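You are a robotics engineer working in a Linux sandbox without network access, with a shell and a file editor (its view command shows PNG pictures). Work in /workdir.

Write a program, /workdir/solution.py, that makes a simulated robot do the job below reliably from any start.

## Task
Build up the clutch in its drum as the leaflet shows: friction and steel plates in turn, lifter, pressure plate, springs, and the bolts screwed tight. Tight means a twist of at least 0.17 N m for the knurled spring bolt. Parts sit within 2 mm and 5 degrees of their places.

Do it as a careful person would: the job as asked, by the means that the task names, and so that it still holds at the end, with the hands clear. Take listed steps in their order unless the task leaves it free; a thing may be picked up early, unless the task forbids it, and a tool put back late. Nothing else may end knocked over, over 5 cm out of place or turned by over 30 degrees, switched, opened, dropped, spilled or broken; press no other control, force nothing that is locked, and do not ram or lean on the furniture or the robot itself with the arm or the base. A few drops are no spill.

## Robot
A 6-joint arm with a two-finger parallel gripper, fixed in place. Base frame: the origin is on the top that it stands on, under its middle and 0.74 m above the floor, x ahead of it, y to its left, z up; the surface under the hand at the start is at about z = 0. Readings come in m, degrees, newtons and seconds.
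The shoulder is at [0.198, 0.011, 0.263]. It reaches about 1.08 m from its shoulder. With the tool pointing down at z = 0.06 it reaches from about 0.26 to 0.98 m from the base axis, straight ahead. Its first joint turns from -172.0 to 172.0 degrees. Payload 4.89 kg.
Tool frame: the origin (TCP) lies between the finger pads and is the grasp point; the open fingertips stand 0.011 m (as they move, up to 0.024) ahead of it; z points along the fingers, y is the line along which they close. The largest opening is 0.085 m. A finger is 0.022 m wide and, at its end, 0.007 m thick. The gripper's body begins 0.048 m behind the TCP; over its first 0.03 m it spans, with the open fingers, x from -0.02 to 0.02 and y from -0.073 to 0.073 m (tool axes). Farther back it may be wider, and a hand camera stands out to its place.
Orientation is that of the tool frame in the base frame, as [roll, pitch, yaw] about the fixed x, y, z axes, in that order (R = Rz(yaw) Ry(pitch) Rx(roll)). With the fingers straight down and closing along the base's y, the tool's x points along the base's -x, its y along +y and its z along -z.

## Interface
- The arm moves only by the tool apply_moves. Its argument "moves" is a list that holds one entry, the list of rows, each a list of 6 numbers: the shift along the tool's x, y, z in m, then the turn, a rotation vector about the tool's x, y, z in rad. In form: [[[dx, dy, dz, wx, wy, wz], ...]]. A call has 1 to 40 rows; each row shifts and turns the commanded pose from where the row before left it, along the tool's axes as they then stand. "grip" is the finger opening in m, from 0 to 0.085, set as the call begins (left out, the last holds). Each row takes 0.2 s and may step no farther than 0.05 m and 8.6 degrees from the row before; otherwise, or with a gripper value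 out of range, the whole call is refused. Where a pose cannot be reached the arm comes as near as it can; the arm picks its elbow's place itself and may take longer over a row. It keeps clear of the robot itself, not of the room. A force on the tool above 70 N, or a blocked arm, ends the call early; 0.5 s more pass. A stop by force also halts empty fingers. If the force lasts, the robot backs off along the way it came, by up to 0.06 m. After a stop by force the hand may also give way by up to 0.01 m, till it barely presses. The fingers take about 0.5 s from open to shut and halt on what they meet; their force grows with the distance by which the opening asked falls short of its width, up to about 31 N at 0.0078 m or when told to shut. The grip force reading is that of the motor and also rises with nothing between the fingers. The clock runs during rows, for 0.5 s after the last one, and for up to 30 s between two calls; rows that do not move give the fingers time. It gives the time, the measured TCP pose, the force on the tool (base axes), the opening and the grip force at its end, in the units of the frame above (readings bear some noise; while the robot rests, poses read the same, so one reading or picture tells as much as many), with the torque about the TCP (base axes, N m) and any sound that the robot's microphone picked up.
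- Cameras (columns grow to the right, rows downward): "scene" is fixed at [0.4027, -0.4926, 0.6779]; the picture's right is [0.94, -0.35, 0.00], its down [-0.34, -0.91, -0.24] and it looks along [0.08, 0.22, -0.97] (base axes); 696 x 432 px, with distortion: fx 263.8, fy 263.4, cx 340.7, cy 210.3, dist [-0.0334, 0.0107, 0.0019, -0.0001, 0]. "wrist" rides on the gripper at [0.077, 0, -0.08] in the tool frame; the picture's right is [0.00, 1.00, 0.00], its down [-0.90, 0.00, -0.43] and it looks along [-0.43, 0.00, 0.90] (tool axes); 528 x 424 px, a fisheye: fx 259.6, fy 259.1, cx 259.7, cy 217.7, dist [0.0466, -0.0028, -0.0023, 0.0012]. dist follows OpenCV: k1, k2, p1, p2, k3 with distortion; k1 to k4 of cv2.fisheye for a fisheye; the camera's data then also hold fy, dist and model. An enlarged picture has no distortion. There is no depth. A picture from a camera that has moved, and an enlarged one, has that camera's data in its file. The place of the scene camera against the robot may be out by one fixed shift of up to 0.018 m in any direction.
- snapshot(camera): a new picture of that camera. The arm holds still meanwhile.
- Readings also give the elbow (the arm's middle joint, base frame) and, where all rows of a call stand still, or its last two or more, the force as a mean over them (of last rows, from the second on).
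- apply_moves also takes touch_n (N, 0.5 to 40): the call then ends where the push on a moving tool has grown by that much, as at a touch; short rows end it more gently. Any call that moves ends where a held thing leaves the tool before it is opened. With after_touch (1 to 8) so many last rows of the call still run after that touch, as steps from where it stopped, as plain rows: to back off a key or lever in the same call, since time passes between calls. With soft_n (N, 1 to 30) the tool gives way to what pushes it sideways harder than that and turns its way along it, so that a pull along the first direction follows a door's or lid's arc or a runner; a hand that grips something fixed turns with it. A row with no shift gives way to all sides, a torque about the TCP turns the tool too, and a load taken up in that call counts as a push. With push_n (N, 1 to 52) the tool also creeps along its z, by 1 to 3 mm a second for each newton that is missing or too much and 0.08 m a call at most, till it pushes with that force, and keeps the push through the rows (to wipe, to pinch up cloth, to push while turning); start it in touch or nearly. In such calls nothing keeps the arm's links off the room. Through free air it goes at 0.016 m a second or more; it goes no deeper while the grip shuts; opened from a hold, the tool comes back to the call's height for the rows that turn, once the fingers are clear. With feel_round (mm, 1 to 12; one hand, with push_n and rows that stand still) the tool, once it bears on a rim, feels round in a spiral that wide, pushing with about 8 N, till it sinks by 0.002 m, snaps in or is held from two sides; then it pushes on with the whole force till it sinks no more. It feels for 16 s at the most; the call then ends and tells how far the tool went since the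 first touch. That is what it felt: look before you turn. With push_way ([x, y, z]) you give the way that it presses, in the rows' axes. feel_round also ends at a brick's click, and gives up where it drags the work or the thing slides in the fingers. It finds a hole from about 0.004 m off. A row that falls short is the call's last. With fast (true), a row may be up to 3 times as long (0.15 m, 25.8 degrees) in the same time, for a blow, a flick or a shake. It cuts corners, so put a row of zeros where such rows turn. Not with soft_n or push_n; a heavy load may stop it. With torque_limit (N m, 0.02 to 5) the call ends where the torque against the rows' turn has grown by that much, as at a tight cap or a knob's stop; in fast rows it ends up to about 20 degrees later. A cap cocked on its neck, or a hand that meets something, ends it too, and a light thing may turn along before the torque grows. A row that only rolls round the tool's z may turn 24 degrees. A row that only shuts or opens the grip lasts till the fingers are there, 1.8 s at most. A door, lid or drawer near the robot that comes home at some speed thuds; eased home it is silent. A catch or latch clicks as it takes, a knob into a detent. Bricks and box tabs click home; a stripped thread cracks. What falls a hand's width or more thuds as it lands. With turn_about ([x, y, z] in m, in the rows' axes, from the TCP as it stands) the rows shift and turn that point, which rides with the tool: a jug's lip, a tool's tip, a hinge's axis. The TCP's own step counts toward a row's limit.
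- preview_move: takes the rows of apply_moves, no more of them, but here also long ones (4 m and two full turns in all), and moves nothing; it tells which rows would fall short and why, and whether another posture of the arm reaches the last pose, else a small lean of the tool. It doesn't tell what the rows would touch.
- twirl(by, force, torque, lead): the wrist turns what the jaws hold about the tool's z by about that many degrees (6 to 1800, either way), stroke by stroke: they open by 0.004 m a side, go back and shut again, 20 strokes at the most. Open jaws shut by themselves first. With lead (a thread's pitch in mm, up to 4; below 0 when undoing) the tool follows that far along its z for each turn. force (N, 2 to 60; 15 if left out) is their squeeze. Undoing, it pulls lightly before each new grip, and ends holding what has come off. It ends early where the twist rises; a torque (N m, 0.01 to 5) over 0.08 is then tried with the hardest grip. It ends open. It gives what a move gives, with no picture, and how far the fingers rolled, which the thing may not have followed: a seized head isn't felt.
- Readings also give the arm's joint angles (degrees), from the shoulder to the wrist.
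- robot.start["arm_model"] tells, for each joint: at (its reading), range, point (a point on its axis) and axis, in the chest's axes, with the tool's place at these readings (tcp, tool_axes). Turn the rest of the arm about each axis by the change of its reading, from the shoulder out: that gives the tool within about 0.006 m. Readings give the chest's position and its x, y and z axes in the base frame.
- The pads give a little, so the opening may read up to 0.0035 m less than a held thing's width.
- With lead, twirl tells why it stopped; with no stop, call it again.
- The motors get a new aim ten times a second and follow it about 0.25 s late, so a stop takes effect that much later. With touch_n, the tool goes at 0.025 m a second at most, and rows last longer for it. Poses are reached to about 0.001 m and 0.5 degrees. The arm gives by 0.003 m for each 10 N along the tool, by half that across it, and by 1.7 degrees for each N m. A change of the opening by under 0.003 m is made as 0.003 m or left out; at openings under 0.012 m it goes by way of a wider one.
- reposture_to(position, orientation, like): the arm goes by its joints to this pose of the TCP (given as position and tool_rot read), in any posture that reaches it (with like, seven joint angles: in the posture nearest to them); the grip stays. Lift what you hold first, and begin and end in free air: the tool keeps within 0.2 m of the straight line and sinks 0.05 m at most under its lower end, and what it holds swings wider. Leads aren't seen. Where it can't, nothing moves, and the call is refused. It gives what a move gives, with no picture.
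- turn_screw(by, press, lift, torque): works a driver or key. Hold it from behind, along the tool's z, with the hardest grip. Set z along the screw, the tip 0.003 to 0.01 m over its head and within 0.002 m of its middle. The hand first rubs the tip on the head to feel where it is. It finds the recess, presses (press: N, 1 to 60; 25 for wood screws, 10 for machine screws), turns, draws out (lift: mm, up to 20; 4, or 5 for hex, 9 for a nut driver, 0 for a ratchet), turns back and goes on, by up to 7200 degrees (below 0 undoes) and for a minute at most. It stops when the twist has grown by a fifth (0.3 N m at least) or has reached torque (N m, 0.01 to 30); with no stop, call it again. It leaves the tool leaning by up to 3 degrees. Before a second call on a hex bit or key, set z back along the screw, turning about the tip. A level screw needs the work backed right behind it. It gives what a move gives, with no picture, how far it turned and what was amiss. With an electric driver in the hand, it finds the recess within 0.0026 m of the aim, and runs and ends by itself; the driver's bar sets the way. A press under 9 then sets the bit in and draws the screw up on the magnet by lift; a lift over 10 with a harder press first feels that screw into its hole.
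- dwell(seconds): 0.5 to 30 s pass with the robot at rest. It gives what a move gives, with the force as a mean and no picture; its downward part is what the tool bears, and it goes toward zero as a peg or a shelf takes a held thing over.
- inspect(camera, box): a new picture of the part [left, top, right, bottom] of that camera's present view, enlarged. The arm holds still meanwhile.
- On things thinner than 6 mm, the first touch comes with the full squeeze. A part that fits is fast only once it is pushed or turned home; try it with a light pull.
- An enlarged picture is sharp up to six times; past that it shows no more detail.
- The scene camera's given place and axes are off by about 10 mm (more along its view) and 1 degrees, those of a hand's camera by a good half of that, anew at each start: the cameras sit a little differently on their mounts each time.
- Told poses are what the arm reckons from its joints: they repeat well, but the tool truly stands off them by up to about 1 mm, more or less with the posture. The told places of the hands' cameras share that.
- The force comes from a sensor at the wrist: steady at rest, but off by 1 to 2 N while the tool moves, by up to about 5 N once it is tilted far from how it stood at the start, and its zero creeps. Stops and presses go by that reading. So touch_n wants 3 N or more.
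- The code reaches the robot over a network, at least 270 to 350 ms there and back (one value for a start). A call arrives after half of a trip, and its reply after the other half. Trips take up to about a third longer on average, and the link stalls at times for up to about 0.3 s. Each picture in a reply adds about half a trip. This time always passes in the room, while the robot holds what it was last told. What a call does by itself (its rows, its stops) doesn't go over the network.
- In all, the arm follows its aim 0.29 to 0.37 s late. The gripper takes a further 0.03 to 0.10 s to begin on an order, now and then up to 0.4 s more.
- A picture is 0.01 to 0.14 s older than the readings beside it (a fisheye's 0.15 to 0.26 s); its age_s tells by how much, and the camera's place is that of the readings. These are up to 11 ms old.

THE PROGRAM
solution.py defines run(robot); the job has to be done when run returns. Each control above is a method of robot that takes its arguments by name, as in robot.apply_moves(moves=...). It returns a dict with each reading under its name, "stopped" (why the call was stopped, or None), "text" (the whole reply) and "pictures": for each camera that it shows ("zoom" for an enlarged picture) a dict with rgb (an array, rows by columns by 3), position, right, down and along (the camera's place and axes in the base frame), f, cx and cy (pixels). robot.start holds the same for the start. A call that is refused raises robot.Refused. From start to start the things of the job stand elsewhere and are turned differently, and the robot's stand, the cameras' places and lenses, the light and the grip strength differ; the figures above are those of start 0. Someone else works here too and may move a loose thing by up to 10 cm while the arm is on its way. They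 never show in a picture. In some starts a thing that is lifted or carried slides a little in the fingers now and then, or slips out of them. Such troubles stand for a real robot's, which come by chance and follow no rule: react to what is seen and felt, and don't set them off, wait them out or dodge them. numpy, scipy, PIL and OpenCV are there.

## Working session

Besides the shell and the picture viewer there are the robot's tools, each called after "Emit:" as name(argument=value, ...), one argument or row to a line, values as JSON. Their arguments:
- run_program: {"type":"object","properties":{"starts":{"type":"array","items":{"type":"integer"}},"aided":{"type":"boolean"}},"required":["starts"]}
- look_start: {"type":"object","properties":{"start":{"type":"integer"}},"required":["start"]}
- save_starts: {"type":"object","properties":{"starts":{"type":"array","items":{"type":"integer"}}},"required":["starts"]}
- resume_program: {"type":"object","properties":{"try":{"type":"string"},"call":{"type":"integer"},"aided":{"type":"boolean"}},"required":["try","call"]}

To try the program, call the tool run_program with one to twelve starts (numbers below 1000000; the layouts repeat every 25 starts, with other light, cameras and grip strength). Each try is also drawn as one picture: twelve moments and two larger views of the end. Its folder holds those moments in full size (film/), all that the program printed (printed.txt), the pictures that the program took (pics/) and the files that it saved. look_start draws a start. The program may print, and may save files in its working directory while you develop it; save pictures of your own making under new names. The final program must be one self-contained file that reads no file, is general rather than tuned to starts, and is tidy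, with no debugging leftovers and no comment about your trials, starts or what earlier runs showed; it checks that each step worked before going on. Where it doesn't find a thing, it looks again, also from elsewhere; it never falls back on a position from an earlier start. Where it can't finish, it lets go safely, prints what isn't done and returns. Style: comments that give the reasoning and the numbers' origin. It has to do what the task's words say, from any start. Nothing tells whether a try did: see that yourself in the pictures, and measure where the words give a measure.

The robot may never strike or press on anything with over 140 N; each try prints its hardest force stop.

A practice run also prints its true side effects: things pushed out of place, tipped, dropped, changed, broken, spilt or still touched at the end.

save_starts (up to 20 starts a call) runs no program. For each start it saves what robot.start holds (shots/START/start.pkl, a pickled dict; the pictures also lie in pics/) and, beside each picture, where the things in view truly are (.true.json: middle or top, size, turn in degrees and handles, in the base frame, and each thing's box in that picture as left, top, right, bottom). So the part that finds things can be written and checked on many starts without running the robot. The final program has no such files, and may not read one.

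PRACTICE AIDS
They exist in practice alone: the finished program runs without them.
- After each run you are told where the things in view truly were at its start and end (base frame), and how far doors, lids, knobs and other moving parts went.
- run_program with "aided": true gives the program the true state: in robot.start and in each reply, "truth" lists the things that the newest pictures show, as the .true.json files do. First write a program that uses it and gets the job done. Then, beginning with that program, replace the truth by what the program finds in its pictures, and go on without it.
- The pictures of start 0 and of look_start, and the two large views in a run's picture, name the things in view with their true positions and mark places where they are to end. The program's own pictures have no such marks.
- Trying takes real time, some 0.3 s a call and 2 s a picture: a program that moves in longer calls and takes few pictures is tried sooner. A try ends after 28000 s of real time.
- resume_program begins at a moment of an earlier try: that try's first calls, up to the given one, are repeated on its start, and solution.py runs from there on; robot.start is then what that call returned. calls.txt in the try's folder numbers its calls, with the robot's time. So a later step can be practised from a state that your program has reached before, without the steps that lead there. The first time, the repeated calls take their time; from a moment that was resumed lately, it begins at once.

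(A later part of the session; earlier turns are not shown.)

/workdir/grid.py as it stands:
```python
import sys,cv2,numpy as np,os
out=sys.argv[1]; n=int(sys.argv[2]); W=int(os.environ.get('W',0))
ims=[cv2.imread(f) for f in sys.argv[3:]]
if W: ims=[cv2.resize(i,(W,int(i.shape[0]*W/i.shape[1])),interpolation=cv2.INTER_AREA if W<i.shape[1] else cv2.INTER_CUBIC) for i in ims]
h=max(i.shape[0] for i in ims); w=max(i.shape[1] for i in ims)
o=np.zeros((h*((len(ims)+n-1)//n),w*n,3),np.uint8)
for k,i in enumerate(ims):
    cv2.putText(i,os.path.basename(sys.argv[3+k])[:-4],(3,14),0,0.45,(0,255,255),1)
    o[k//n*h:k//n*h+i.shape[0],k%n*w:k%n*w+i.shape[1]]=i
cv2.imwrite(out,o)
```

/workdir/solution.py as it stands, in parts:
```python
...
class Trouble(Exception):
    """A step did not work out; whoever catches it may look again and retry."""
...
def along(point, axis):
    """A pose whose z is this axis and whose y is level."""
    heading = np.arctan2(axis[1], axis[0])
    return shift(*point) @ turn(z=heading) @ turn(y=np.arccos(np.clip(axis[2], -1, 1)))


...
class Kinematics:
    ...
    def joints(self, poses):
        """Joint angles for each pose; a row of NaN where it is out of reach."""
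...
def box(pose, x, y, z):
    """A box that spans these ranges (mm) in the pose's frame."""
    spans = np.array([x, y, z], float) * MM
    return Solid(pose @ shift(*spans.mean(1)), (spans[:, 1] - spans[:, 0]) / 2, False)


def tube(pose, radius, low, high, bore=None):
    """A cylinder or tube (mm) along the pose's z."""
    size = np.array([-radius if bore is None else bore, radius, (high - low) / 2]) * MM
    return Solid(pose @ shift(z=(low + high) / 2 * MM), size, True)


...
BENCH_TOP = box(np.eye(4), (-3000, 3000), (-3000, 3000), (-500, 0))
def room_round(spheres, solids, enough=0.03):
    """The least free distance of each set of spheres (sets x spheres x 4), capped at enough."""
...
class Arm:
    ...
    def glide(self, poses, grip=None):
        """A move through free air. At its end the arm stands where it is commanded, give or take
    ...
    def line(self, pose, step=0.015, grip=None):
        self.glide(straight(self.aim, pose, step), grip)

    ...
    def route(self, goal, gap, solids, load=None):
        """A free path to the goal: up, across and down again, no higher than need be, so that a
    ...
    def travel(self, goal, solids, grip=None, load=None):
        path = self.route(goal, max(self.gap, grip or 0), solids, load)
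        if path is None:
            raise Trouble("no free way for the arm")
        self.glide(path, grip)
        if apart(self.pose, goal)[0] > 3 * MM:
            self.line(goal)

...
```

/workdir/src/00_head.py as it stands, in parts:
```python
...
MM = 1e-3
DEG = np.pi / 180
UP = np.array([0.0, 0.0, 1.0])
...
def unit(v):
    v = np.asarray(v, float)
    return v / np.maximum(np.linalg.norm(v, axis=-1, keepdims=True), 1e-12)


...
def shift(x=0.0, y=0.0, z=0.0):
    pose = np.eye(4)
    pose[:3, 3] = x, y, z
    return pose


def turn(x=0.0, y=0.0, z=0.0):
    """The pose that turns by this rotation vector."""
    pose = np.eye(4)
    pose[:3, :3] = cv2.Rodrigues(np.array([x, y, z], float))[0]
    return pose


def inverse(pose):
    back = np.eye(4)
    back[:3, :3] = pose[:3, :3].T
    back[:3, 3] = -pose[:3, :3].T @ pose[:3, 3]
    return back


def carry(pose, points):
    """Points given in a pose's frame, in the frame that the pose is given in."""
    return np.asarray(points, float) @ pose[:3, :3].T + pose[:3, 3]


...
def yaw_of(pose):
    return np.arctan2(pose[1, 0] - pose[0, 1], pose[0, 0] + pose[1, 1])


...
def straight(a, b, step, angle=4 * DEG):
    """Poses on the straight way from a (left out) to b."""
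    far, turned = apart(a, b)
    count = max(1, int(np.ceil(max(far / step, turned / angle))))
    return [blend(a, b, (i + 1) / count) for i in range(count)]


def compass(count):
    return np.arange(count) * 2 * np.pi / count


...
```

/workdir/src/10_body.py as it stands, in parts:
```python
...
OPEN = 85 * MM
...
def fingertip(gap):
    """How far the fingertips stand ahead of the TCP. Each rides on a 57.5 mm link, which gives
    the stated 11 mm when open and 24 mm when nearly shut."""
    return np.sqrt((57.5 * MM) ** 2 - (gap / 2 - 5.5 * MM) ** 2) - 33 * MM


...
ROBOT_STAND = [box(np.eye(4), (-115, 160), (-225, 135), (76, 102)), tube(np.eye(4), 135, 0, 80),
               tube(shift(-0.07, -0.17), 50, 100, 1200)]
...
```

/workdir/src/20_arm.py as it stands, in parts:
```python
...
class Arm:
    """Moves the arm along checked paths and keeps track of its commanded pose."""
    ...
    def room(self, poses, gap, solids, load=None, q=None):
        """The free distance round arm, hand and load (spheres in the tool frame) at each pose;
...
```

```bash
cd /workdir; cat > dev/lay.py <<'EOF'
import json,pickle,numpy as np
def things(s):
    seen={}
    for c in ('scene','wrist'):
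        for t in json.load(open(f'shots/{s}/pics/000_{c}.true.json'))['things']: seen[(t['name'],tuple(t['centre']))]=t
    return list(seen.values())
def drum(s):
    T=things(s); st=[t for t in T if 'stand' in t['name']]; lf=[t for t in T if 'leaflet' in t['name']]
    y=np.radians((st or lf)[0]['yaw']); R=np.array([[np.cos(y),-np.sin(y)],[np.sin(y),np.cos(y)]])
    c=np.array(st[0]['centre'][:2])-R@[0.255,-0.06] if st else np.array(lf[0]['centre'][:2])-R@[0,0.313]
    return c,R,y
if __name__=='__main__':
    import cv2
    im=np.full((900,1600,3),255,np.uint8)
    col={'spring':(0,200,200),'bolt':(0,120,255),'lifter':(0,0,0),'press':(0,0,255),'fric':(0,100,150),'steel':(150,150,150),'stand':(0,160,0),'leaf':(255,0,255),'mat':(80,80,80)}
    def P(p): return int(800+p[0]*900),int(400-p[1]*900)
    for s in range(25):
        c,R,y=drum(s); d=pickle.load(open(f'shots/{s}/start.pkl','rb'))
        cv2.putText(im,f'R{s}',P(R.T@-c),0,0.45,(255,0,0),1); cv2.putText(im,f'h{s}',P(R.T@(np.array(d['position'][:2])-c)),0,0.4,(255,150,0),1)
        print(s,c.round(3),int(np.degrees(y)),d['position'],[ (t['name'],(R.T@(np.array(t['centre'][:2])-c)).round(3).tolist()) for t in things(s) if not any(k in t['name'] for k in col) or 'leaf' in t['name']])
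        for t in things(s):
            k=[k for k in col if k in t['name']]; p=R.T@(np.array(t['centre'][:2])-c)
            cv2.circle(im,P(p),4,col[k[-1]] if k else (0,255,0),-1)
    cv2.rectangle(im,P((-.085,-.085)),P((.085,.085)),(255,0,0))
    cv2.imwrite('pics/g.png',cv2.resize(im,None,fx=.8,fy=.8,interpolation=cv2.INTER_AREA))
EOF
python dev/lay.py; ls runs/022_start9/pics | tail -3; cat runs/022_start9/pics/$(ls runs/022_start9/pics | grep json | tail -1)
```

```text
0 [ 0.516 -0.264] 180 [0.2419, -0.5888, 0.286] [('leaflet', [-0.0, 0.313]), ('spray can', [0.616, 0.346])]
1 [ 0.55 -0.31] 180 [0.5578, -0.208, 0.3186] []
461_zoom.png
463_zoom.json
463_zoom.png
{"position": [0.6478, 0.3944, 0.1104], "right": [0.9681, -0.2503, 0.0096], "down": [-0.1139, -0.4059, 0.9068], "along": [-0.2231, -0.8789, -0.4215], "f": 905.0, "cx": 262.5, "cy": 101.2, "age_s": 0.233}Traceback (most recent call last):
  File "/workdir/dev/lay.py", line 18, in <module>
    c,R,y=drum(s); d=pickle.load(open(f'shots/{s}/start.pkl','rb'))
          ~~~~^^^
  File "/workdir/dev/lay.py", line 9, in drum
    y=np.radians((st or lf)[0]['yaw']); R=np.array([[np.cos(y),-np.sin(y)],[np.sin(y),np.cos(y)]])
                 ~~~~~~~~~~^^^
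IndexError: list index out of range
```

View /workdir/pics/g.png

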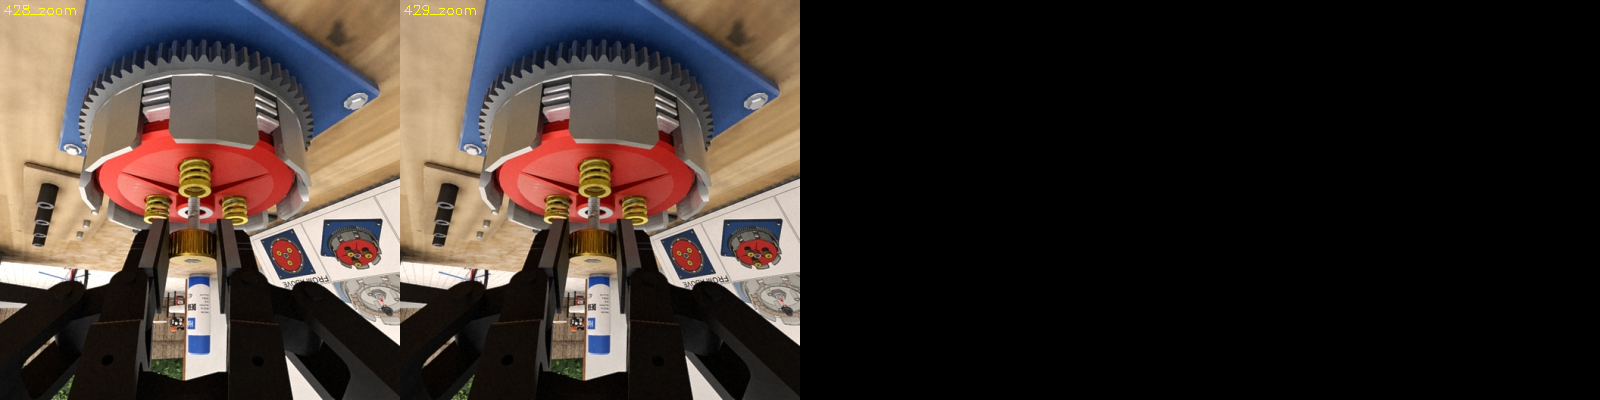

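```bash
cd /workdir; W=380 python grid.py pics/m.png 5 $(for i in $(seq 0 24); do echo shots/$i/pics/000_scene.png; done)
```

```text
(no output)
```

View /workdir/pics/m.png

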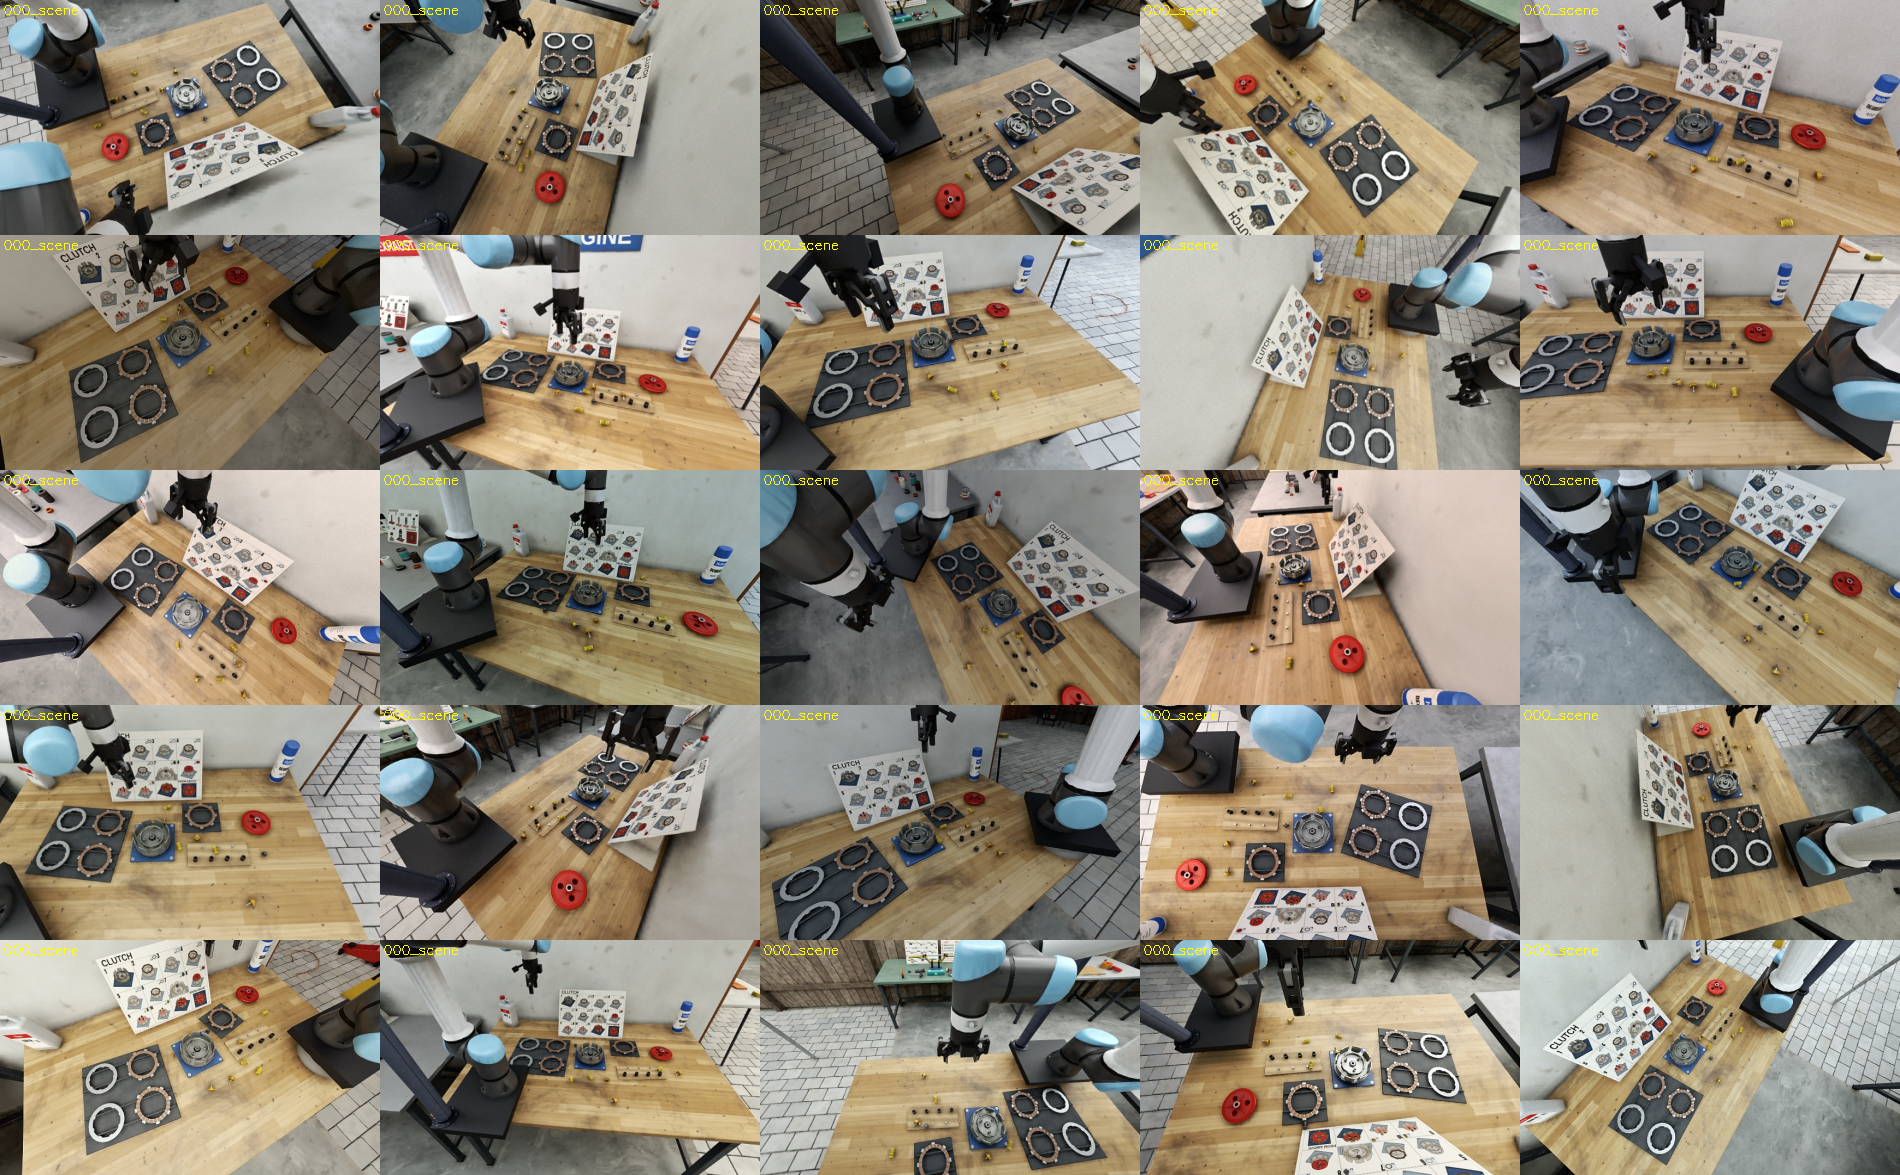

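```bash
cd /workdir; cat > src/30_view.py <<'EOF'


# ------------------------------------------------------------------------------------ pictures

def hand_blocks(gap):
    """What the wrist camera sees of the hand, as spans (mm) in the tool frame: pad, back and
    linkage of each finger, and the body."""
    tip, half = fingertip(gap) / MM, gap / 2 / MM
    finger = [((-11.5, 11.5), (half - 0.2, half + 8), (tip - 38, tip + 0.7)),
              ((-8, 8), (half + 7, half + 14.5), (tip - 38, tip - 4)),
              ((-21, 21), (half, half + 22), (-60, tip - 34)),
              ((-12, 12), (half + 13, half + 38), (-60, tip - 40))]
    return (finger + [(x, (-y[1], -y[0]), z) for x, y, z in finger]
            + [((-24, 24), (-60, 60), (-75, -44))])


class View:
    """An enlarged picture, which is a plain pinhole picture, with its camera's pose."""

    def __init__(self, picture, fix=np.eye(4), tool=None, gap=None):
        self.rgb = np.asarray(picture["rgb"], np.float32)
        self.f, self.centre = picture["f"], np.array([picture["cx"], picture["cy"]])
        self.told = shift(*picture["position"])
        self.told[:3, :3] = Rotation.from_matrix(
            np.transpose([picture[axis] for axis in ("right", "down", "along")])).as_matrix()
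        self.pose = self.told @ fix
        self.clear = np.ones(self.rgb.shape[:2], np.uint8)
        for block in hand_blocks(gap) if tool is not None else []:
            corners = self.project(carry(tool, list(itertools.product(*block))))
            cv2.fillConvexPoly(self.clear, cv2.convexHull(corners.clip(-2e4, 2e4).astype(np.int32)), 0)

    @property
    def eye(self):
        return self.pose[:3, 3]

    def project(self, points, pose=None):
        local = carry(inverse(self.pose if pose is None else pose), points)
        return self.f * local[..., :2] / np.maximum(local[..., 2:], MM) + self.centre

    def rays(self, pixels):
        flat = (np.asarray(pixels, float) - self.centre) / self.f
        return unit(np.concatenate([flat, np.ones_like(flat[..., :1])], -1) @ self.pose[:3, :3].T)

    def hit(self, pixels, height):
        """Where the pixels' rays meet the level plane at that height."""
        rays = self.rays(pixels)
        return self.eye + rays * (height - self.eye[2]) / np.minimum(rays[..., 2:], -1e-3)

    def scale(self, point):
        """Pixels to the metre at that point."""
        return self.f / max(carry(inverse(self.pose), point)[2], MM)

    def shows(self, pixels):
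        """Which pixels lie in the picture and off the hand."""
        return sample(self.clear, pixels, cv2.INTER_NEAREST, cv2.BORDER_CONSTANT) > 0


def sample(image, pixels, way=cv2.INTER_LINEAR, border=cv2.BORDER_REPLICATE):
    grid = np.asarray(pixels, np.float32).clip(-3e4, 3e4)
    if grid.size == 0:
        return np.zeros(grid.shape[:-1] + image.shape[2:], image.dtype)
    values = cv2.remap(image, grid.reshape(len(grid), -1, 2), None, way, borderMode=border)
    return values.reshape(grid.shape[:-1] + image.shape[2:])


def level_grid(centre, half, pitch):
    """A square of points on the level plane through the centre; rows run along y."""
    steps = np.arange(-round(half / pitch), round(half / pitch) + 1) * pitch
    x, y = np.meshgrid(steps, steps)
    return np.stack([x, y, 0 * x], -1) + centre


def ramp(value, low, high):
    return np.clip((value - low) / (high - low), 0, 1).astype(np.float32)


def blueness(rgb):
    return ramp((rgb[..., 2] + 4) / (rgb[..., 0] + 4), 1.3, 1.7)


def best_places(evidence, grid, stencils, half, yaws):
    """Slides stencils over a map of evidence and yields (score, pose), best first. stencils(x, y)
    gives, for offsets in mm, pairs of a region and whether the evidence should be there or not;
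    a place scores the product of how well each region agrees."""
    pitch = grid[0, 1, 0] - grid[0, 0, 0]
    offsets = level_grid(np.zeros(3), half, pitch) / MM
    best, best_yaw = np.zeros((2,) + evidence.shape)
    for yaw in yaws:
        x, y, _ = np.moveaxis(carry(turn(z=-yaw), offsets), -1, 0)
        score = 1.0
        for region, wanted in stencils(x, y):
            share = cv2.filter2D(evidence, -1, region.astype(np.float32) / region.sum())
            score = score * (share if wanted else 1 - share)
        best_yaw[score > best] = yaw
        best = np.maximum(best, score)
    while best.max() > 0:
        at = np.unravel_index(best.argmax(), best.shape)
        yield best[at], shift(*grid[at][:2]) @ turn(z=best_yaw[at])
        best[np.linalg.norm(grid - grid[at], axis=-1) < half] = 0


def drum_guesses(view):
    """Likely places of the drum's blue base, 170 mm square, of which the gear leaves the corners."""
    def stencils(x, y):
        square, radius = np.maximum(abs(x), abs(y)), np.hypot(x, y)
        return [((square < 83) & (radius > 78), True), (radius < 65, False),
                ((square > 92) & (square < 115), False)]

    grid = level_grid(10 * MM * UP, 1.0, 4 * MM)
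    pixels = view.project(grid)
    evidence = sample(blueness(view.rgb), pixels) * view.shows(pixels)
    return best_places(evidence, grid, stencils, 0.165, compass(48)[:12])
EOF
cat > dev/t2.py <<'EOF'
exec(''.join(open(f'src/{f}').read() for f in sorted(__import__('os').listdir('src'))))
import pickle,time
for s in range(27):
    d=pickle.load(open(f'shots/{s}/start.pkl','rb')); t=time.time()
    g=list(itertools.islice(drum_guesses(View(d['pictures']['scene'])),2))
    class R: start=d
    a=Arm(R); goal=a.pose.copy(); goal[:3,3]=*g[0][1][:2,3],0.34
    print(s,[(round(sc,2),p[:2,3].round(3).tolist(),round(yaw_of(p)/DEG)) for sc,p in g],round(time.time()-t,1),d['position'][2],a.room(straight(a.pose,goal,0.03),OPEN,ROBOT_STAND).min().round(3),(a.q/DEG).round())
EOF
python dev/t2.py
```

```text
0 [(np.float64(0.44), [0.496, -0.248], 0), (np.float64(0.33), [-0.208, 0.38], 38)] 0.4 0.286 0.03 [-85.  18.  92. 111.  90. -85.]
1 [(np.float64(0.4), [0.548, -0.288], 0), (np.float64(0.26), [0.988, 0.768], 23)] 0.4 0.3186 0.03 [-37.   7. 102. 109.  90. -37.]
2 [(np.float64(0.4), [0.552, -0.324], 0), (np.float64(0.24), [0.096, 0.344], 68)] 0.4 0.3673 0.03 [-10.  -3. 105. 102.  90. -10.]
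3 [(np.float64(0.47), [0.296, 0.456], 0), (np.float64(0.2), [-0.252, 0.02], 23)] 0.4 0.374 0.03 [ 23.  10.  90. 100.  90.  23.]
4 [(np.float64(0.57), [0.56, -0.12], 45), (np.float64(0.28), [0.06, 1.0], 0)] 0.4 0.3417 0.03 [-34.   7.  98. 105.  90. -34.]
5 [(np.float64(0.59), [0.256, 0.512], 0), (np.float64(0.21), [0.888, 0.68], 60)] 0.4 0.2874 0.03 [ 50.  12. 101. 112.  90.  50.]
6 [(np.float64(0.5), [0.548, -0.088], 38), (np.float64(0.37), [-0.368, 1.0], 0)] 0.4 0.3149 0.03 [-46.  -5. 115. 109.  90. -46.]
7 [(np.float64(0.48), [0.604, -0.18], 45), (np.float64(0.28), [0.176, 0.476], 75)] 0.4 0.346 0.03 [-56. -16. 119. 102.  90. -56.]
8 [(np.float64(0.41), [0.316, 0.34], 0), (np.float64(0.3), [-0.364, -0.56], 68)] 0.4 0.2697 0.03 [ 78.   0. 116. 117.  90.  78.]
9 [(np.float64(0.52), [0.596, 0.236], 45), (np.float64(0.32), [0.076, -0.588], 0)] 0.4 0.3089 0.03 [ 26.   0. 110. 110.  90.  26.]
10 [(np.float64(0.66), [0.308, -0.436], 0), (np.float64(0.27), [-0.068, 0.364], 75)] 0.4 0.3622 0.03 [-50.   5.  98. 102.  90. -50.]
11 [(np.float64(0.47), [0.592, -0.14], 45), (np.float64(0.41), [1.0, 0.596], 0)] 0.4 0.2863 0.03 [-22.  10. 102. 113.  90. -22.]
12 [(np.float64(0.52), [0.588, -0.184], 45), (np.float64(0.3), [-0.224, 0.328], 68)] 0.4 0.3502 0.03 [-88.  -7. 110. 104.  90. -88.]
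13 [(np.float64(0.28), [0.304, 0.056], 7), (np.float64(0.23), [-0.36, 0.548], 45)] 0.4 0.2878 0.03 [ 13.   4. 109. 114.  90.  13.]
14 [(np.float64(0.42), [0.564, -0.132], 60), (np.float64(0.33), [0.1, 0.392], 7)] 0.4 0.3596 0.03 [-84. -10. 112. 102.  90. -84.]
15 [(np.float64(0.52), [0.572, -0.16], 45), (np.float64(0.25), [0.62, 0.748], 82)] 0.4 0.2678 0.03 [-16.   8. 108. 116.  90. -16.]
16 [(np.float64(0.45), [0.58, -0.256], 0), (np.float64(0.3), [0.064, 0.72], 75)] 0.4 0.3417 0.03 [-63.   8.  97. 105.  90. -63.]
17 [(np.float64(0.5), [0.62, 0.176], 45), (np.float64(0.32), [-0.18, -0.776], 60)] 0.4 0.3489 0.03 [-16.   5.  99. 104.  90. -16.]
18 [(np.float64(0.74), [0.296, 0.448], 0), (np.float64(0.3), [-0.22, -0.384], 15)] 0.4 0.2688 0.03 [ 70.  18.  96. 114.  90.  70.]
19 [(np.float64(0.56), [0.472, 0.304], 0), (np.float64(0.29), [-0.02, 0.032], 15)] 0.4 0.3398 0.03 [ 16.   3. 103. 106.  90.  16.]
20 [(np.float64(0.58), [0.26, 0.492], 0), (np.float64(0.22), [0.688, -0.352], 45)] 0.4 0.3217 0.03 [ 32.   0. 108. 108.  90.  32.]
21 [(np.float64(0.49), [0.46, 0.336], 0), (np.float64(0.29), [-0.148, 0.344], 52)] 0.4 0.3493 0.03 [ 65.  -4. 108. 104.  90.  65.]
22 [(np.float64(0.6), [0.292, -0.468], 0), (np.float64(0.33), [-0.22, 0.436], 38)] 0.4 0.3455 0.03 [-94.  12.  92. 104.  90. -94.]
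23 [(np.float64(0.26), [-0.424, 0.372], 38), (np.float64(0.24), [0.524, -0.304], 0)] 0.4 0.3439 -1.0 [-57. -12. 116. 104.  90. -57.]
24 [(np.float64(0.65), [0.276, 0.516], 0), (np.float64(0.25), [0.656, -0.136], 75)] 0.4 0.348 0.03 [ 15.   6.  98. 104.  90.  15.]
25 [(np.float64(0.25), [0.488, -0.264], 0), (np.float64(0.17), [0.04, 0.392], 15)] 0.4 0.3224 0.03 [-72. -10. 118. 107.  90. -72.]
26 [(np.float64(0.49), [0.548, -0.308], 0), (np.float64(0.25), [0.18, -0.092], 15)] 0.4 0.3117 0.03 [-57.  12.  96. 109.  90. -57.]
```

```bash
cd /workdir; cat > dev/ld.py <<'EOF'
import os,pickle,time,sys,json,glob
exec(''.join(open(f'/workdir/src/{f}').read() for f in sorted(os.listdir('/workdir/src'))))
np.set_printoptions(suppress=True,linewidth=200,legacy='1.25')
EOF
cat > dev/t2.py <<'EOF'
exec(open('dev/ld.py').read())
def blueness(rgb):
    r,g,b=np.moveaxis(rgb+4,-1,0)
    return ramp(b/r,1.3,1.7)*ramp(b/g,1.15,1.35)
for s in range(27):
    d=pickle.load(open(f'shots/{s}/start.pkl','rb')); v=View(d['pictures']['scene'])
    g=list(itertools.islice(drum_guesses(v),2))
    px=sample(v.rgb,v.project(level_grid(g[0][1][:3,3],0.1,0.002))).reshape(-1,3); b=px[px[:,2]>1.5*px[:,0]+5]
    px=sample(v.rgb,v.project(level_grid(g[0][1][:3,3],0.3,0.004))).reshape(-1,3); w=px[px[:,0]>1.3*px[:,2]+5]
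    print(s,[(round(sc,2),p[:2,3].round(3).tolist(),round(yaw_of(p)/DEG)) for sc,p in g],np.median(b,0).round(),np.median(w,0).round())
EOF
python dev/t2.py
```

```text
0 [(0.4, [0.496, -0.248], 0), (0.17, [0.428, -0.404], 45)] [54. 70. 99.] [175. 153. 117.]
1 [(0.34, [0.548, -0.288], 0), (0.19, [0.992, 0.664], 82)] [23. 37. 59.] [165. 141. 103.]
2 [(0.37, [0.552, -0.324], 0), (0.22, [0.472, -0.472], 38)] [22. 34. 53.] [152. 131. 100.]
3 [(0.44, [0.296, 0.456], 0), (0.14, [0.444, 0.54], 52)] [52. 69. 97.] [177. 149. 101.]
4 [(0.57, [0.56, -0.12], 45), (0.2, [0.892, 0.564], 0)] [35. 57. 99.] [166. 137. 101.]
5 [(0.58, [0.256, 0.512], 0), (0.19, [0.888, 0.684], 68)] [38. 55. 81.] [128. 104.  68.]
6 [(0.5, [0.548, -0.088], 38), (0.2, [0.46, -0.228], 0)] [36. 59. 95.] [181. 146.  99.]
7 [(0.48, [0.604, -0.18], 45), (0.2, [0.82, 0.08], 0)] [35. 59. 99.] [170. 145. 102.]
8 [(0.4, [0.316, 0.34], 0), (0.27, [0.668, -0.532], 15)] [ 63.  84. 120.] [177. 151. 110.]
9 [(0.51, [0.596, 0.236], 45), (0.3, [0.556, -1.0], 0)] [31. 53. 91.] [159. 132.  96.]
10 [(0.64, [0.308, -0.436], 0), (0.16, [0.46, -0.516], 38)] [ 79.  99. 136.] [192. 160. 122.]
11 [(0.46, [0.592, -0.14], 45), (0.38, [1.0, 0.596], 0)] [22. 43. 75.] [136. 118.  78.]
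12 [(0.52, [0.588, -0.184], 45), (0.19, [0.832, 0.408], 23)] [23. 41. 71.] [123. 100.  70.]
13 [(0.28, [0.304, 0.056], 7), (0.21, [0.744, -0.624], 0)] [16. 25. 46.] [178. 139. 104.]
14 [(0.42, [0.564, -0.132], 60), (0.26, [-0.196, -0.128], 45)] [27. 51. 88.] [152. 133.  99.]
15 [(0.51, [0.572, -0.16], 45), (0.17, [0.484, -0.3], 82)] [ 45.  70. 108.] [175. 151. 106.]
16 [(0.43, [0.58, -0.252], 7), (0.22, [0.512, -0.404], 38)] [30. 45. 72.] [173. 146. 110.]
17 [(0.5, [0.62, 0.176], 45), (0.3, [0.496, -0.82], 7)] [27. 50. 87.] [130. 110.  78.]
18 [(0.73, [0.296, 0.448], 0), (0.2, [0.452, 0.392], 52)] [ 54.  72. 110.] [181. 151. 112.]
19 [(0.52, [0.472, 0.304], 0), (0.17, [0.388, 0.448], 60)] [31. 46. 69.] [158. 133.  93.]
20 [(0.57, [0.26, 0.492], 0), (0.22, [0.688, -0.352], 45)] [ 70.  97. 141.] [196. 170. 121.]
21 [(0.48, [0.46, 0.336], 0), (0.2, [0.436, 0.172], 52)] [29. 51. 85.] [161. 131.  86.]
22 [(0.58, [0.292, -0.468], 0), (0.16, [0.44, -0.544], 38)] [45. 65. 97.] [178. 156. 115.]
23 [(0.21, [0.528, -0.304], 0), (0.17, [0.44, -0.452], 38)] [42. 55. 76.] [199. 175. 134.]
24 [(0.63, [0.276, 0.516], 0), (0.24, [0.656, -0.136], 75)] [ 54.  80. 120.] [176. 155. 111.]
25 [(0.2, [0.488, -0.26], 7), (0.15, [0.448, -0.424], 7)] [26. 35. 50.] [166. 135.  95.]
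26 [(0.48, [0.548, -0.312], 0), (0.2, [0.528, -0.148], 30)] [34. 59. 91.] [168. 142.  93.]
```

```bash
cd /workdir; python - <<'EOF'
s=open('src/30_view.py').read()
s=s.replace('''    return ramp((rgb[..., 2] + 4) / (rgb[..., 0] + 4), 1.3, 1.7)
''','''    red, green, blue = np.moveaxis(rgb + 4, -1, 0)
    return ramp(blue / red, 1.25, 1.6) * ramp(blue / green, 1.12, 1.3)


def woodness(rgb):
    red, green, blue = np.moveaxis(rgb + 4, -1, 0)
    return ramp(red / blue, 1.22, 1.35) * ramp(green / blue, 1.12, 1.2) * ramp(red / green, 1.7, 1.45)
''')
s=s.replace('''def best_places(evidence, grid, stencils, half, yaws):
    """Slides stencils over a map of evidence and yields (score, pose), best first. stencils(x, y)
    gives, for offsets in mm, pairs of a region and whether the evidence should be there or not;
    a place scores the product of how well each region agrees."""''','''def best_places(grid, stencils, half, yaws):
    """Slides stencils over maps of the bench and yields (score, pose), best first. stencils(x, y)
    gives, for offsets in mm, pairs of a region and the map of what should be seen in it; a place
    scores the product of the regions' means."""''')
s=s.replace('''np.zeros((2,) + evidence.shape)''','''np.zeros((2,) + grid.shape[:2])''')
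s=s.replace('''        for region, wanted in stencils(x, y):
            share = cv2.filter2D(evidence, -1, region.astype(np.float32) / region.sum())
            score = score * (share if wanted else 1 - share)
''','''        for region, evidence in stencils(x, y):
            score = score * cv2.filter2D(evidence, -1, region.astype(np.float32) / region.sum())
''')
s=s[:s.index('def drum_guesses')]+'''def drum_guesses(view):
    """Likely places of the drum's blue base, 170 mm square, of which the gear leaves the corners."""
    grid = level_grid(10 * MM * UP, 1.0, 4 * MM)
    pixels = view.project(grid)
    blue, wood = (sample(colour(view.rgb), pixels) * view.shows(pixels) for colour in (blueness, woodness))
    bench = ramp(cv2.blur(wood, (70, 70)), 0, 0.3)

    def stencils(x, y):
        square, radius = np.maximum(abs(x), abs(y)), np.hypot(x, y)
        return [((square < 83) & (radius > 78), blue), (radius < 65, (1 - blue) * (1 - wood)),
                ((square > 92) & (square < 115), (1 - blue) * bench)]

    return best_places(grid, stencils, 0.165, compass(48)[:12])


class Camera:
    """The wrist camera: where to hold it, and its pictures."""

    # The fingertips show 13 degrees below the picture's middle, so things are best seen above it.
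    GAZE = turn(x=17 * DEG)

    def __init__(self, arm):
        self.arm = arm
        picture = arm.robot.start["pictures"]["wrist"]
        self.f, self.centre = picture["f"], np.array([picture["cx"], picture["cy"]])
        self.size = np.array(np.shape(picture["rgb"])[1::-1])
        self.told_mount = inverse(arm.pose) @ View(picture).told
        self.fix = np.eye(4)

    @property
    def mount(self):
        return self.told_mount @ self.fix

    def shoot(self, target=None, radius=None):
        """An enlarged picture of a ball round the target, or else of the whole view."""
        low, high = np.zeros(2), self.size - 1
        if target is not None:
            local = carry(inverse(self.arm.pose @ self.mount), target)
            far = np.linalg.norm(local)
            # In a fisheye the distance from the picture's middle goes with the angle.
            half = np.clip(1.05 * self.f * np.arcsin(min(radius / far, 1)), 40, 200)
            middle = self.centre + self.f * np.arccos(local[2] / far) * unit(local[:2])
            middle = np.clip(middle, half, high - half)
            low, high = middle - half, middle + half
        reply = self.arm.robot.inspect(camera="wrist", box=[int(v) for v in (*low, *high)])
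        return View(reply["pictures"]["zoom"], self.fix, self.arm.pose @ np.diag([MM, MM, MM, 1]), self.arm.gap)

    def go_see(self, target, distance, solids, wish=UP, unlike=()):
        """Brings the camera to where it has a free sight of the target: near the direction wished
        for, well off the directions in unlike, and with little travel."""
        arm = self.arm
        ways = np.array([UP] + [(turn(z=heading) @ turn(y=slope * DEG))[:3, 2]
                                for slope in (12, 24, 36, 48, 60) for heading in compass(12)])
        sight = target + ways[:, None] * np.linspace(0.03, distance, 25)[:, None]
        cost = np.arccos(np.clip(ways @ unit(wish), -1, 1))
        cost += 150 * (0.012 - room_round(np.pad(sight, ((0, 0), (0, 0), (0, 1))), solids, 0.012))
        for other in unlike:
            cost += 4 * np.maximum(40 * DEG - np.arccos(np.clip(ways @ unit(other), -1, 1)), 0)
        back = turn(y=np.pi) @ inverse(self.mount @ self.GAZE)
        farther, rolls = (1, 1.3, 1.8), compass(12)
        ends = np.array([shift(z=distance * more) @ turn(z=roll) @ back for more in farther for roll in rolls])
        poses = (np.array([along(target, way) for way in ways])[:, None] @ ends).reshape(-1, 4, 4)
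        cost = (cost[:, None] + 1.5 * np.repeat(farther, len(rolls))).ravel()
        cost += 0.12 * abs(arm.kin.joints(poses) - arm.q).sum(1) + 0.3 * np.arccos(-poses[:, 2, 2].clip(-1, 1))
        order = np.argsort(cost)[:np.isfinite(cost).sum()]
        for batch in np.array_split(order, len(order) // 60 + 1):
            free = batch[arm.room(poses[batch], arm.gap, solids) > 0.015]
            for pose in poses[free[:3]]:
                path = arm.route(pose, arm.gap, solids)
                if path is not None:
                    arm.glide(path + path[-1:])
                    return
        raise Trouble("the camera cannot be brought there")
'''
open('src/30_view.py','w').write(s)
EOF
cat > dev/collect.py <<'EOF'

import pickle
def run(robot):
    L=[]; TR={}
    insp=robot.inspect
    class Rb:
        start=robot.start
        apply_moves=staticmethod(robot.apply_moves)
        @staticmethod
        def inspect(**k):
            r=insp(**k); p=dict(r['pictures']['zoom']); p['rgb']=cv2.imencode('.png',np.asarray(p['rgb'],np.uint8))[1]
            for t in r.get('truth') or []: TR[(t['name'],round(t['centre'][0],2),round(t['centre'][1],2))]=t
            L.append(dict(pic=p,tool=a.pose.copy(),gap=a.gap,tag=tag[0],truth=r.get('truth'),q=a.q)); return r
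    a=Arm(Rb); cam=Camera(a); tag=['scene']
    try:
        h,w=np.shape(robot.start['pictures']['scene']['rgb'])[:2]
        v=View(Rb.inspect(camera='scene',box=[0,0,w-1,h-1])['pictures']['zoom'])
        sc,D=next(drum_guesses(v)); print(sc,D[:2,3])
        g=a.pose.copy(); g[2,3]=0.34; a.line(g); g[:2,3]=D[:2,3]; a.line(g,0.03)
        W=ROBOT_STAND+[box(np.eye(4),(-3000,3000),(-3000,3000),(-500,280))]
        for k,q6 in enumerate((-135,-45,45,135)[::1 if a.q[5]<0 else -1]):
            d=q6*DEG-a.q[5]; n=int(abs(d)/(8*DEG))+1; a.glide([a.aim@turn(z=d*(i+1)/n) for i in range(n)]+[a.aim@turn(z=d)])
            tag[0]='wide'; cam.shoot(); tag[0]='drumfar'; cam.shoot(D[:3,3]+0.03*UP,0.14)
        st=[t for t in TR.values() if 'stand' in t['name']][0]; B=shift(*D[:2,3])@turn(z=st['yaw']*DEG)
        W=ROBOT_STAND+[BENCH_TOP,tube(D,90,0,72),box(B,(-230,230),(215,500),(0,90)),box(B,(-230,230),(260,500),(0,180)),box(B,(-230,230),(305,500),(0,270)),box(B,(-3000,3000),(280,500),(0,230)),box(B,(-3000,3000),(380,900),(0,2000))]
        for k in range(4):
            cam.go_see(D[:3,3]+0.075*UP,0.2,W,(turn(z=k*np.pi/2)@turn(y=24*DEG))[:3,2] if k else UP); tag[0]='drum'; cam.shoot(D[:3,3]+0.03*UP,0.12)
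        for x,y in ((-0.28,0),(0,-0.2),(0.3,-0.15),(0.35,0.12)):
            p=carry(B,[x,y,0])
            try: cam.go_see(p,0.36,W); tag[0]='survey'; cam.shoot(p,0.2)
            except Trouble as e: print(e,x,y)
        T=[t for t in TR.values() if any(k in t['name'] for k in ('plate','spring','lifter','stand'))]
        T.sort(key=lambda t:np.arctan2(t['centre'][1],t['centre'][0])); done=[]
        for t in T:
            p=np.array(t['centre']); big='plate' in t['name'] or 'stand' in t['name']
            if any(np.linalg.norm(p-d)<0.005 for d in done): continue
            done.append(p)
            try:
                un=[]
                for k in range(2):
                    cam.go_see(p,0.22 if big else 0.18,W,UP,un); tag[0]=(t['name'],t['centre']); v=cam.shoot(p,0.14 if 'stand' in t['name'] else 0.09 if big else 0.04); un.append(v.eye-p)
            except Trouble as e: print(e,t)
    finally:
        pickle.dump(L,open('L.pkl','wb')); print(len(L),a.reply['t'])
EOF
cat src/*.py dev/collect.py > solution.py; df -h /workdir | tail -1
```

```text
/dev/vda        252G  1.8G   80G   3% /
```

Emit:
run_program(
  starts=[4],
  aided=true,
)

```text
start 4: the program ran to its end; ended at 164 s after 87 calls; force stops 0; side effects: none; picture: runs/023_start4/film.png
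truly, at the start (base frame, m): friction plate middle [0.348, -0.036, 0.016], turned -46.0 degrees; steel plate middle [0.229, 0.085, 0.015], turned -35.0 degrees; friction plate middle [0.468, 0.081, 0.016], turned -24.0 degrees; steel plate middle [0.35, 0.203, 0.015], turned -13.0 degrees; friction plate middle [0.805, -0.198, 0.016], turned 7.0 degrees; clutch lifter middle [0.771, -0.198, 0.02], turned 25.0 degrees; pressure plate middle [0.957, -0.307, 0.016], turned -51.0 degrees; clutch spring middle [0.661, -0.319, 0.016], turned 91.0 degrees; clutch spring middle [0.586, -0.274, 0.008], turned 63.0 degrees; clutch spring middle [0.683, -0.525, 0.008], turned 75.0 degrees; knurled spring bolt middle [0.397, -0.196, 0.012], turned -137.0 degrees; knurled spring bolt middle [0.874, -0.453, 0.012], turned -26.0 degrees; knurled spring bolt middle [0.514, -0.281, 0.012], turned 101.0 degrees; small parts stand middle [0.711, -0.357, 0.015], turned -45.0 degrees; ribbed drip mat middle [0.805, -0.198, 0.007], turned -37.0 degrees; leaflet middle [0.795, 0.088, 0.133], turned -45.0 degrees
truly, at the end (base frame, m): friction plate middle [0.348, -0.036, 0.016], turned -46.0 degrees; steel plate middle [0.229, 0.085, 0.015], turned -35.0 degrees; friction plate middle [0.468, 0.081, 0.016], turned -24.0 degrees; steel plate middle [0.35, 0.203, 0.015], turned -13.0 degrees; friction plate middle [0.805, -0.198, 0.016], turned 7.0 degrees; clutch lifter middle [0.771, -0.198, 0.02], turned 25.0 degrees; pressure plate middle [0.957, -0.307, 0.016], turned -51.0 degrees; clutch spring middle [0.661, -0.319, 0.016], turned 91.0 degrees; clutch spring middle [0.586, -0.274, 0.008], turned 63.0 degrees; clutch spring middle [0.683, -0.525, 0.008], turned 75.0 degrees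; knurled spring bolt middle [0.397, -0.196, 0.012], turned -137.0 degrees; knurled spring bolt middle [0.874, -0.453, 0.012], turned -26.0 degrees; knurled spring bolt middle [0.514, -0.281, 0.012], turned 101.0 degrees; ribbed drip mat middle [0.349, 0.083, 0.007], turned -46.0 degrees; leaflet middle [0.795, 0.088, 0.133], turned -45.0 degrees; canister middle [0.41, 0.523, 0.108], turned -68.0 degrees
0.5374965667724609 [ 0.564 -0.116]
45 163.4
```

```bash
cd /workdir; W=240 python grid.py pics/g.png 8 runs/023_start4/pics/*zoom.png
```

```text
(no output)
```

View /workdir/pics/g.png

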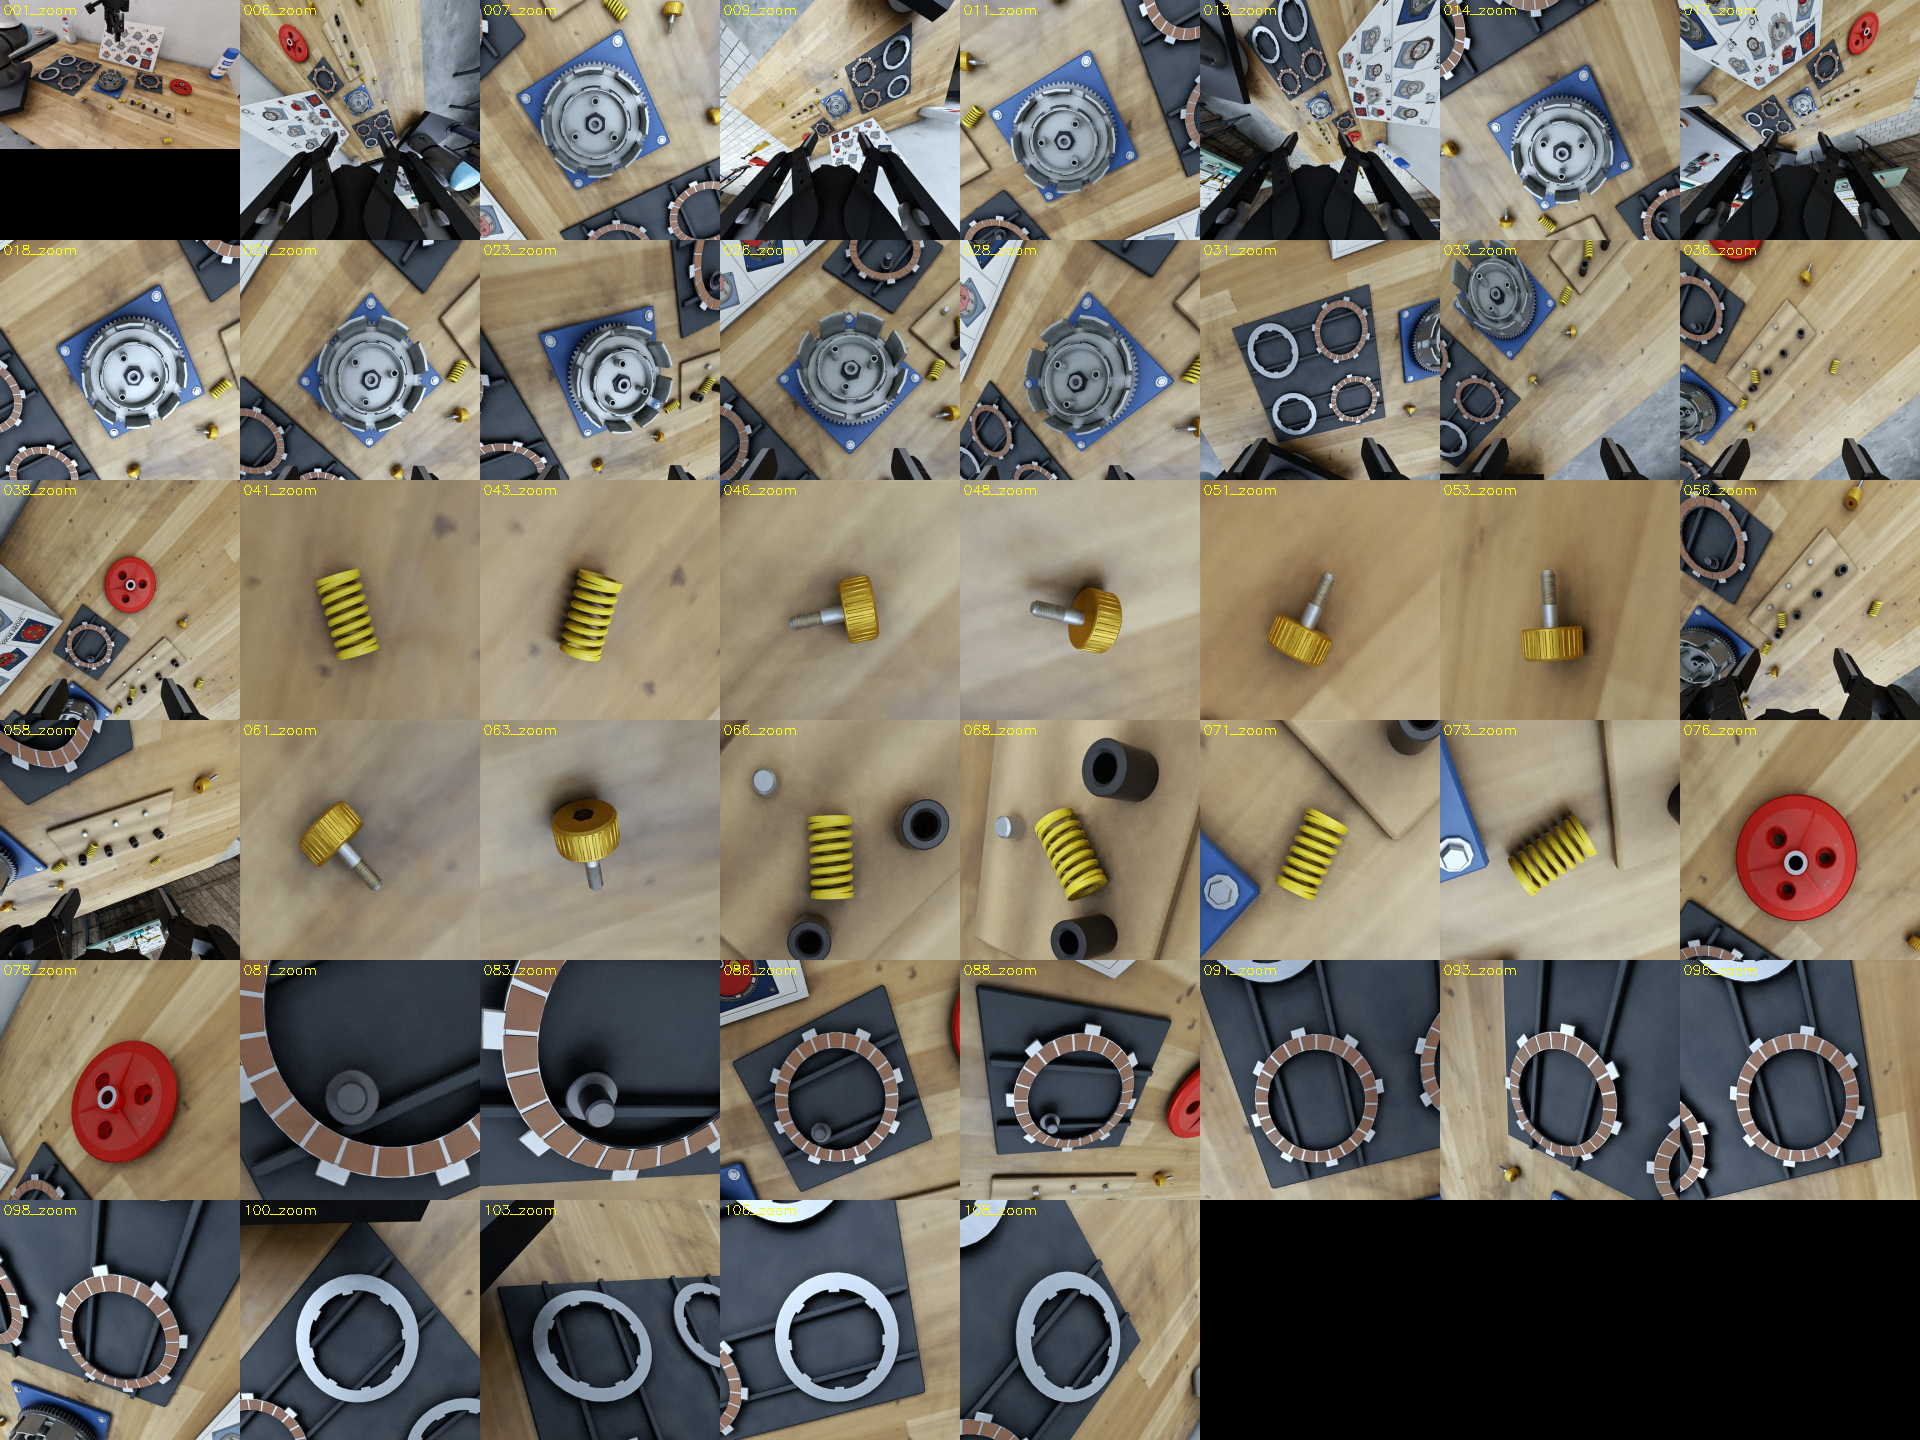

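```bash
cd /workdir; python - <<'EOF'
s=open('src/30_view.py').read()
a=s.index('    def shoot'); b=s.index('    def go_see')
s=s[:a]+'''    def shoot(self, target, radius):
        """An enlarged picture of a ball round the target."""
        arm = self.arm
        local = carry(inverse(arm.pose @ self.mount), target)
        far = np.linalg.norm(local)
        # In a fisheye the distance from the picture's middle goes with the angle.
        half = np.clip(1.05 * self.f * np.arcsin(min(radius / far, 1)), 40, 175)
        middle = self.centre + self.f * np.arccos(local[2] / far) * unit(local[:2])
        middle = np.clip(middle, half, self.size - 1 - half)
        reply = arm.robot.inspect(camera="wrist", box=[int(v) for v in (*middle - half, *middle + half)])
        return View(reply["pictures"]["zoom"], self.fix, arm.pose, arm.gap)

'''+s[b:]
s=s.replace("carry(tool, list(itertools.product(*block)))","carry(tool, np.array(list(itertools.product(*block))) * MM)")
open('src/30_view.py','w').write(s)
EOF
sed -i "s/cam.shoot(); tag/cam.shoot(D[:3,3],0.5); tag/" dev/collect.py; cat src/*.py dev/collect.py > solution.py
```

```text
(no output)
```

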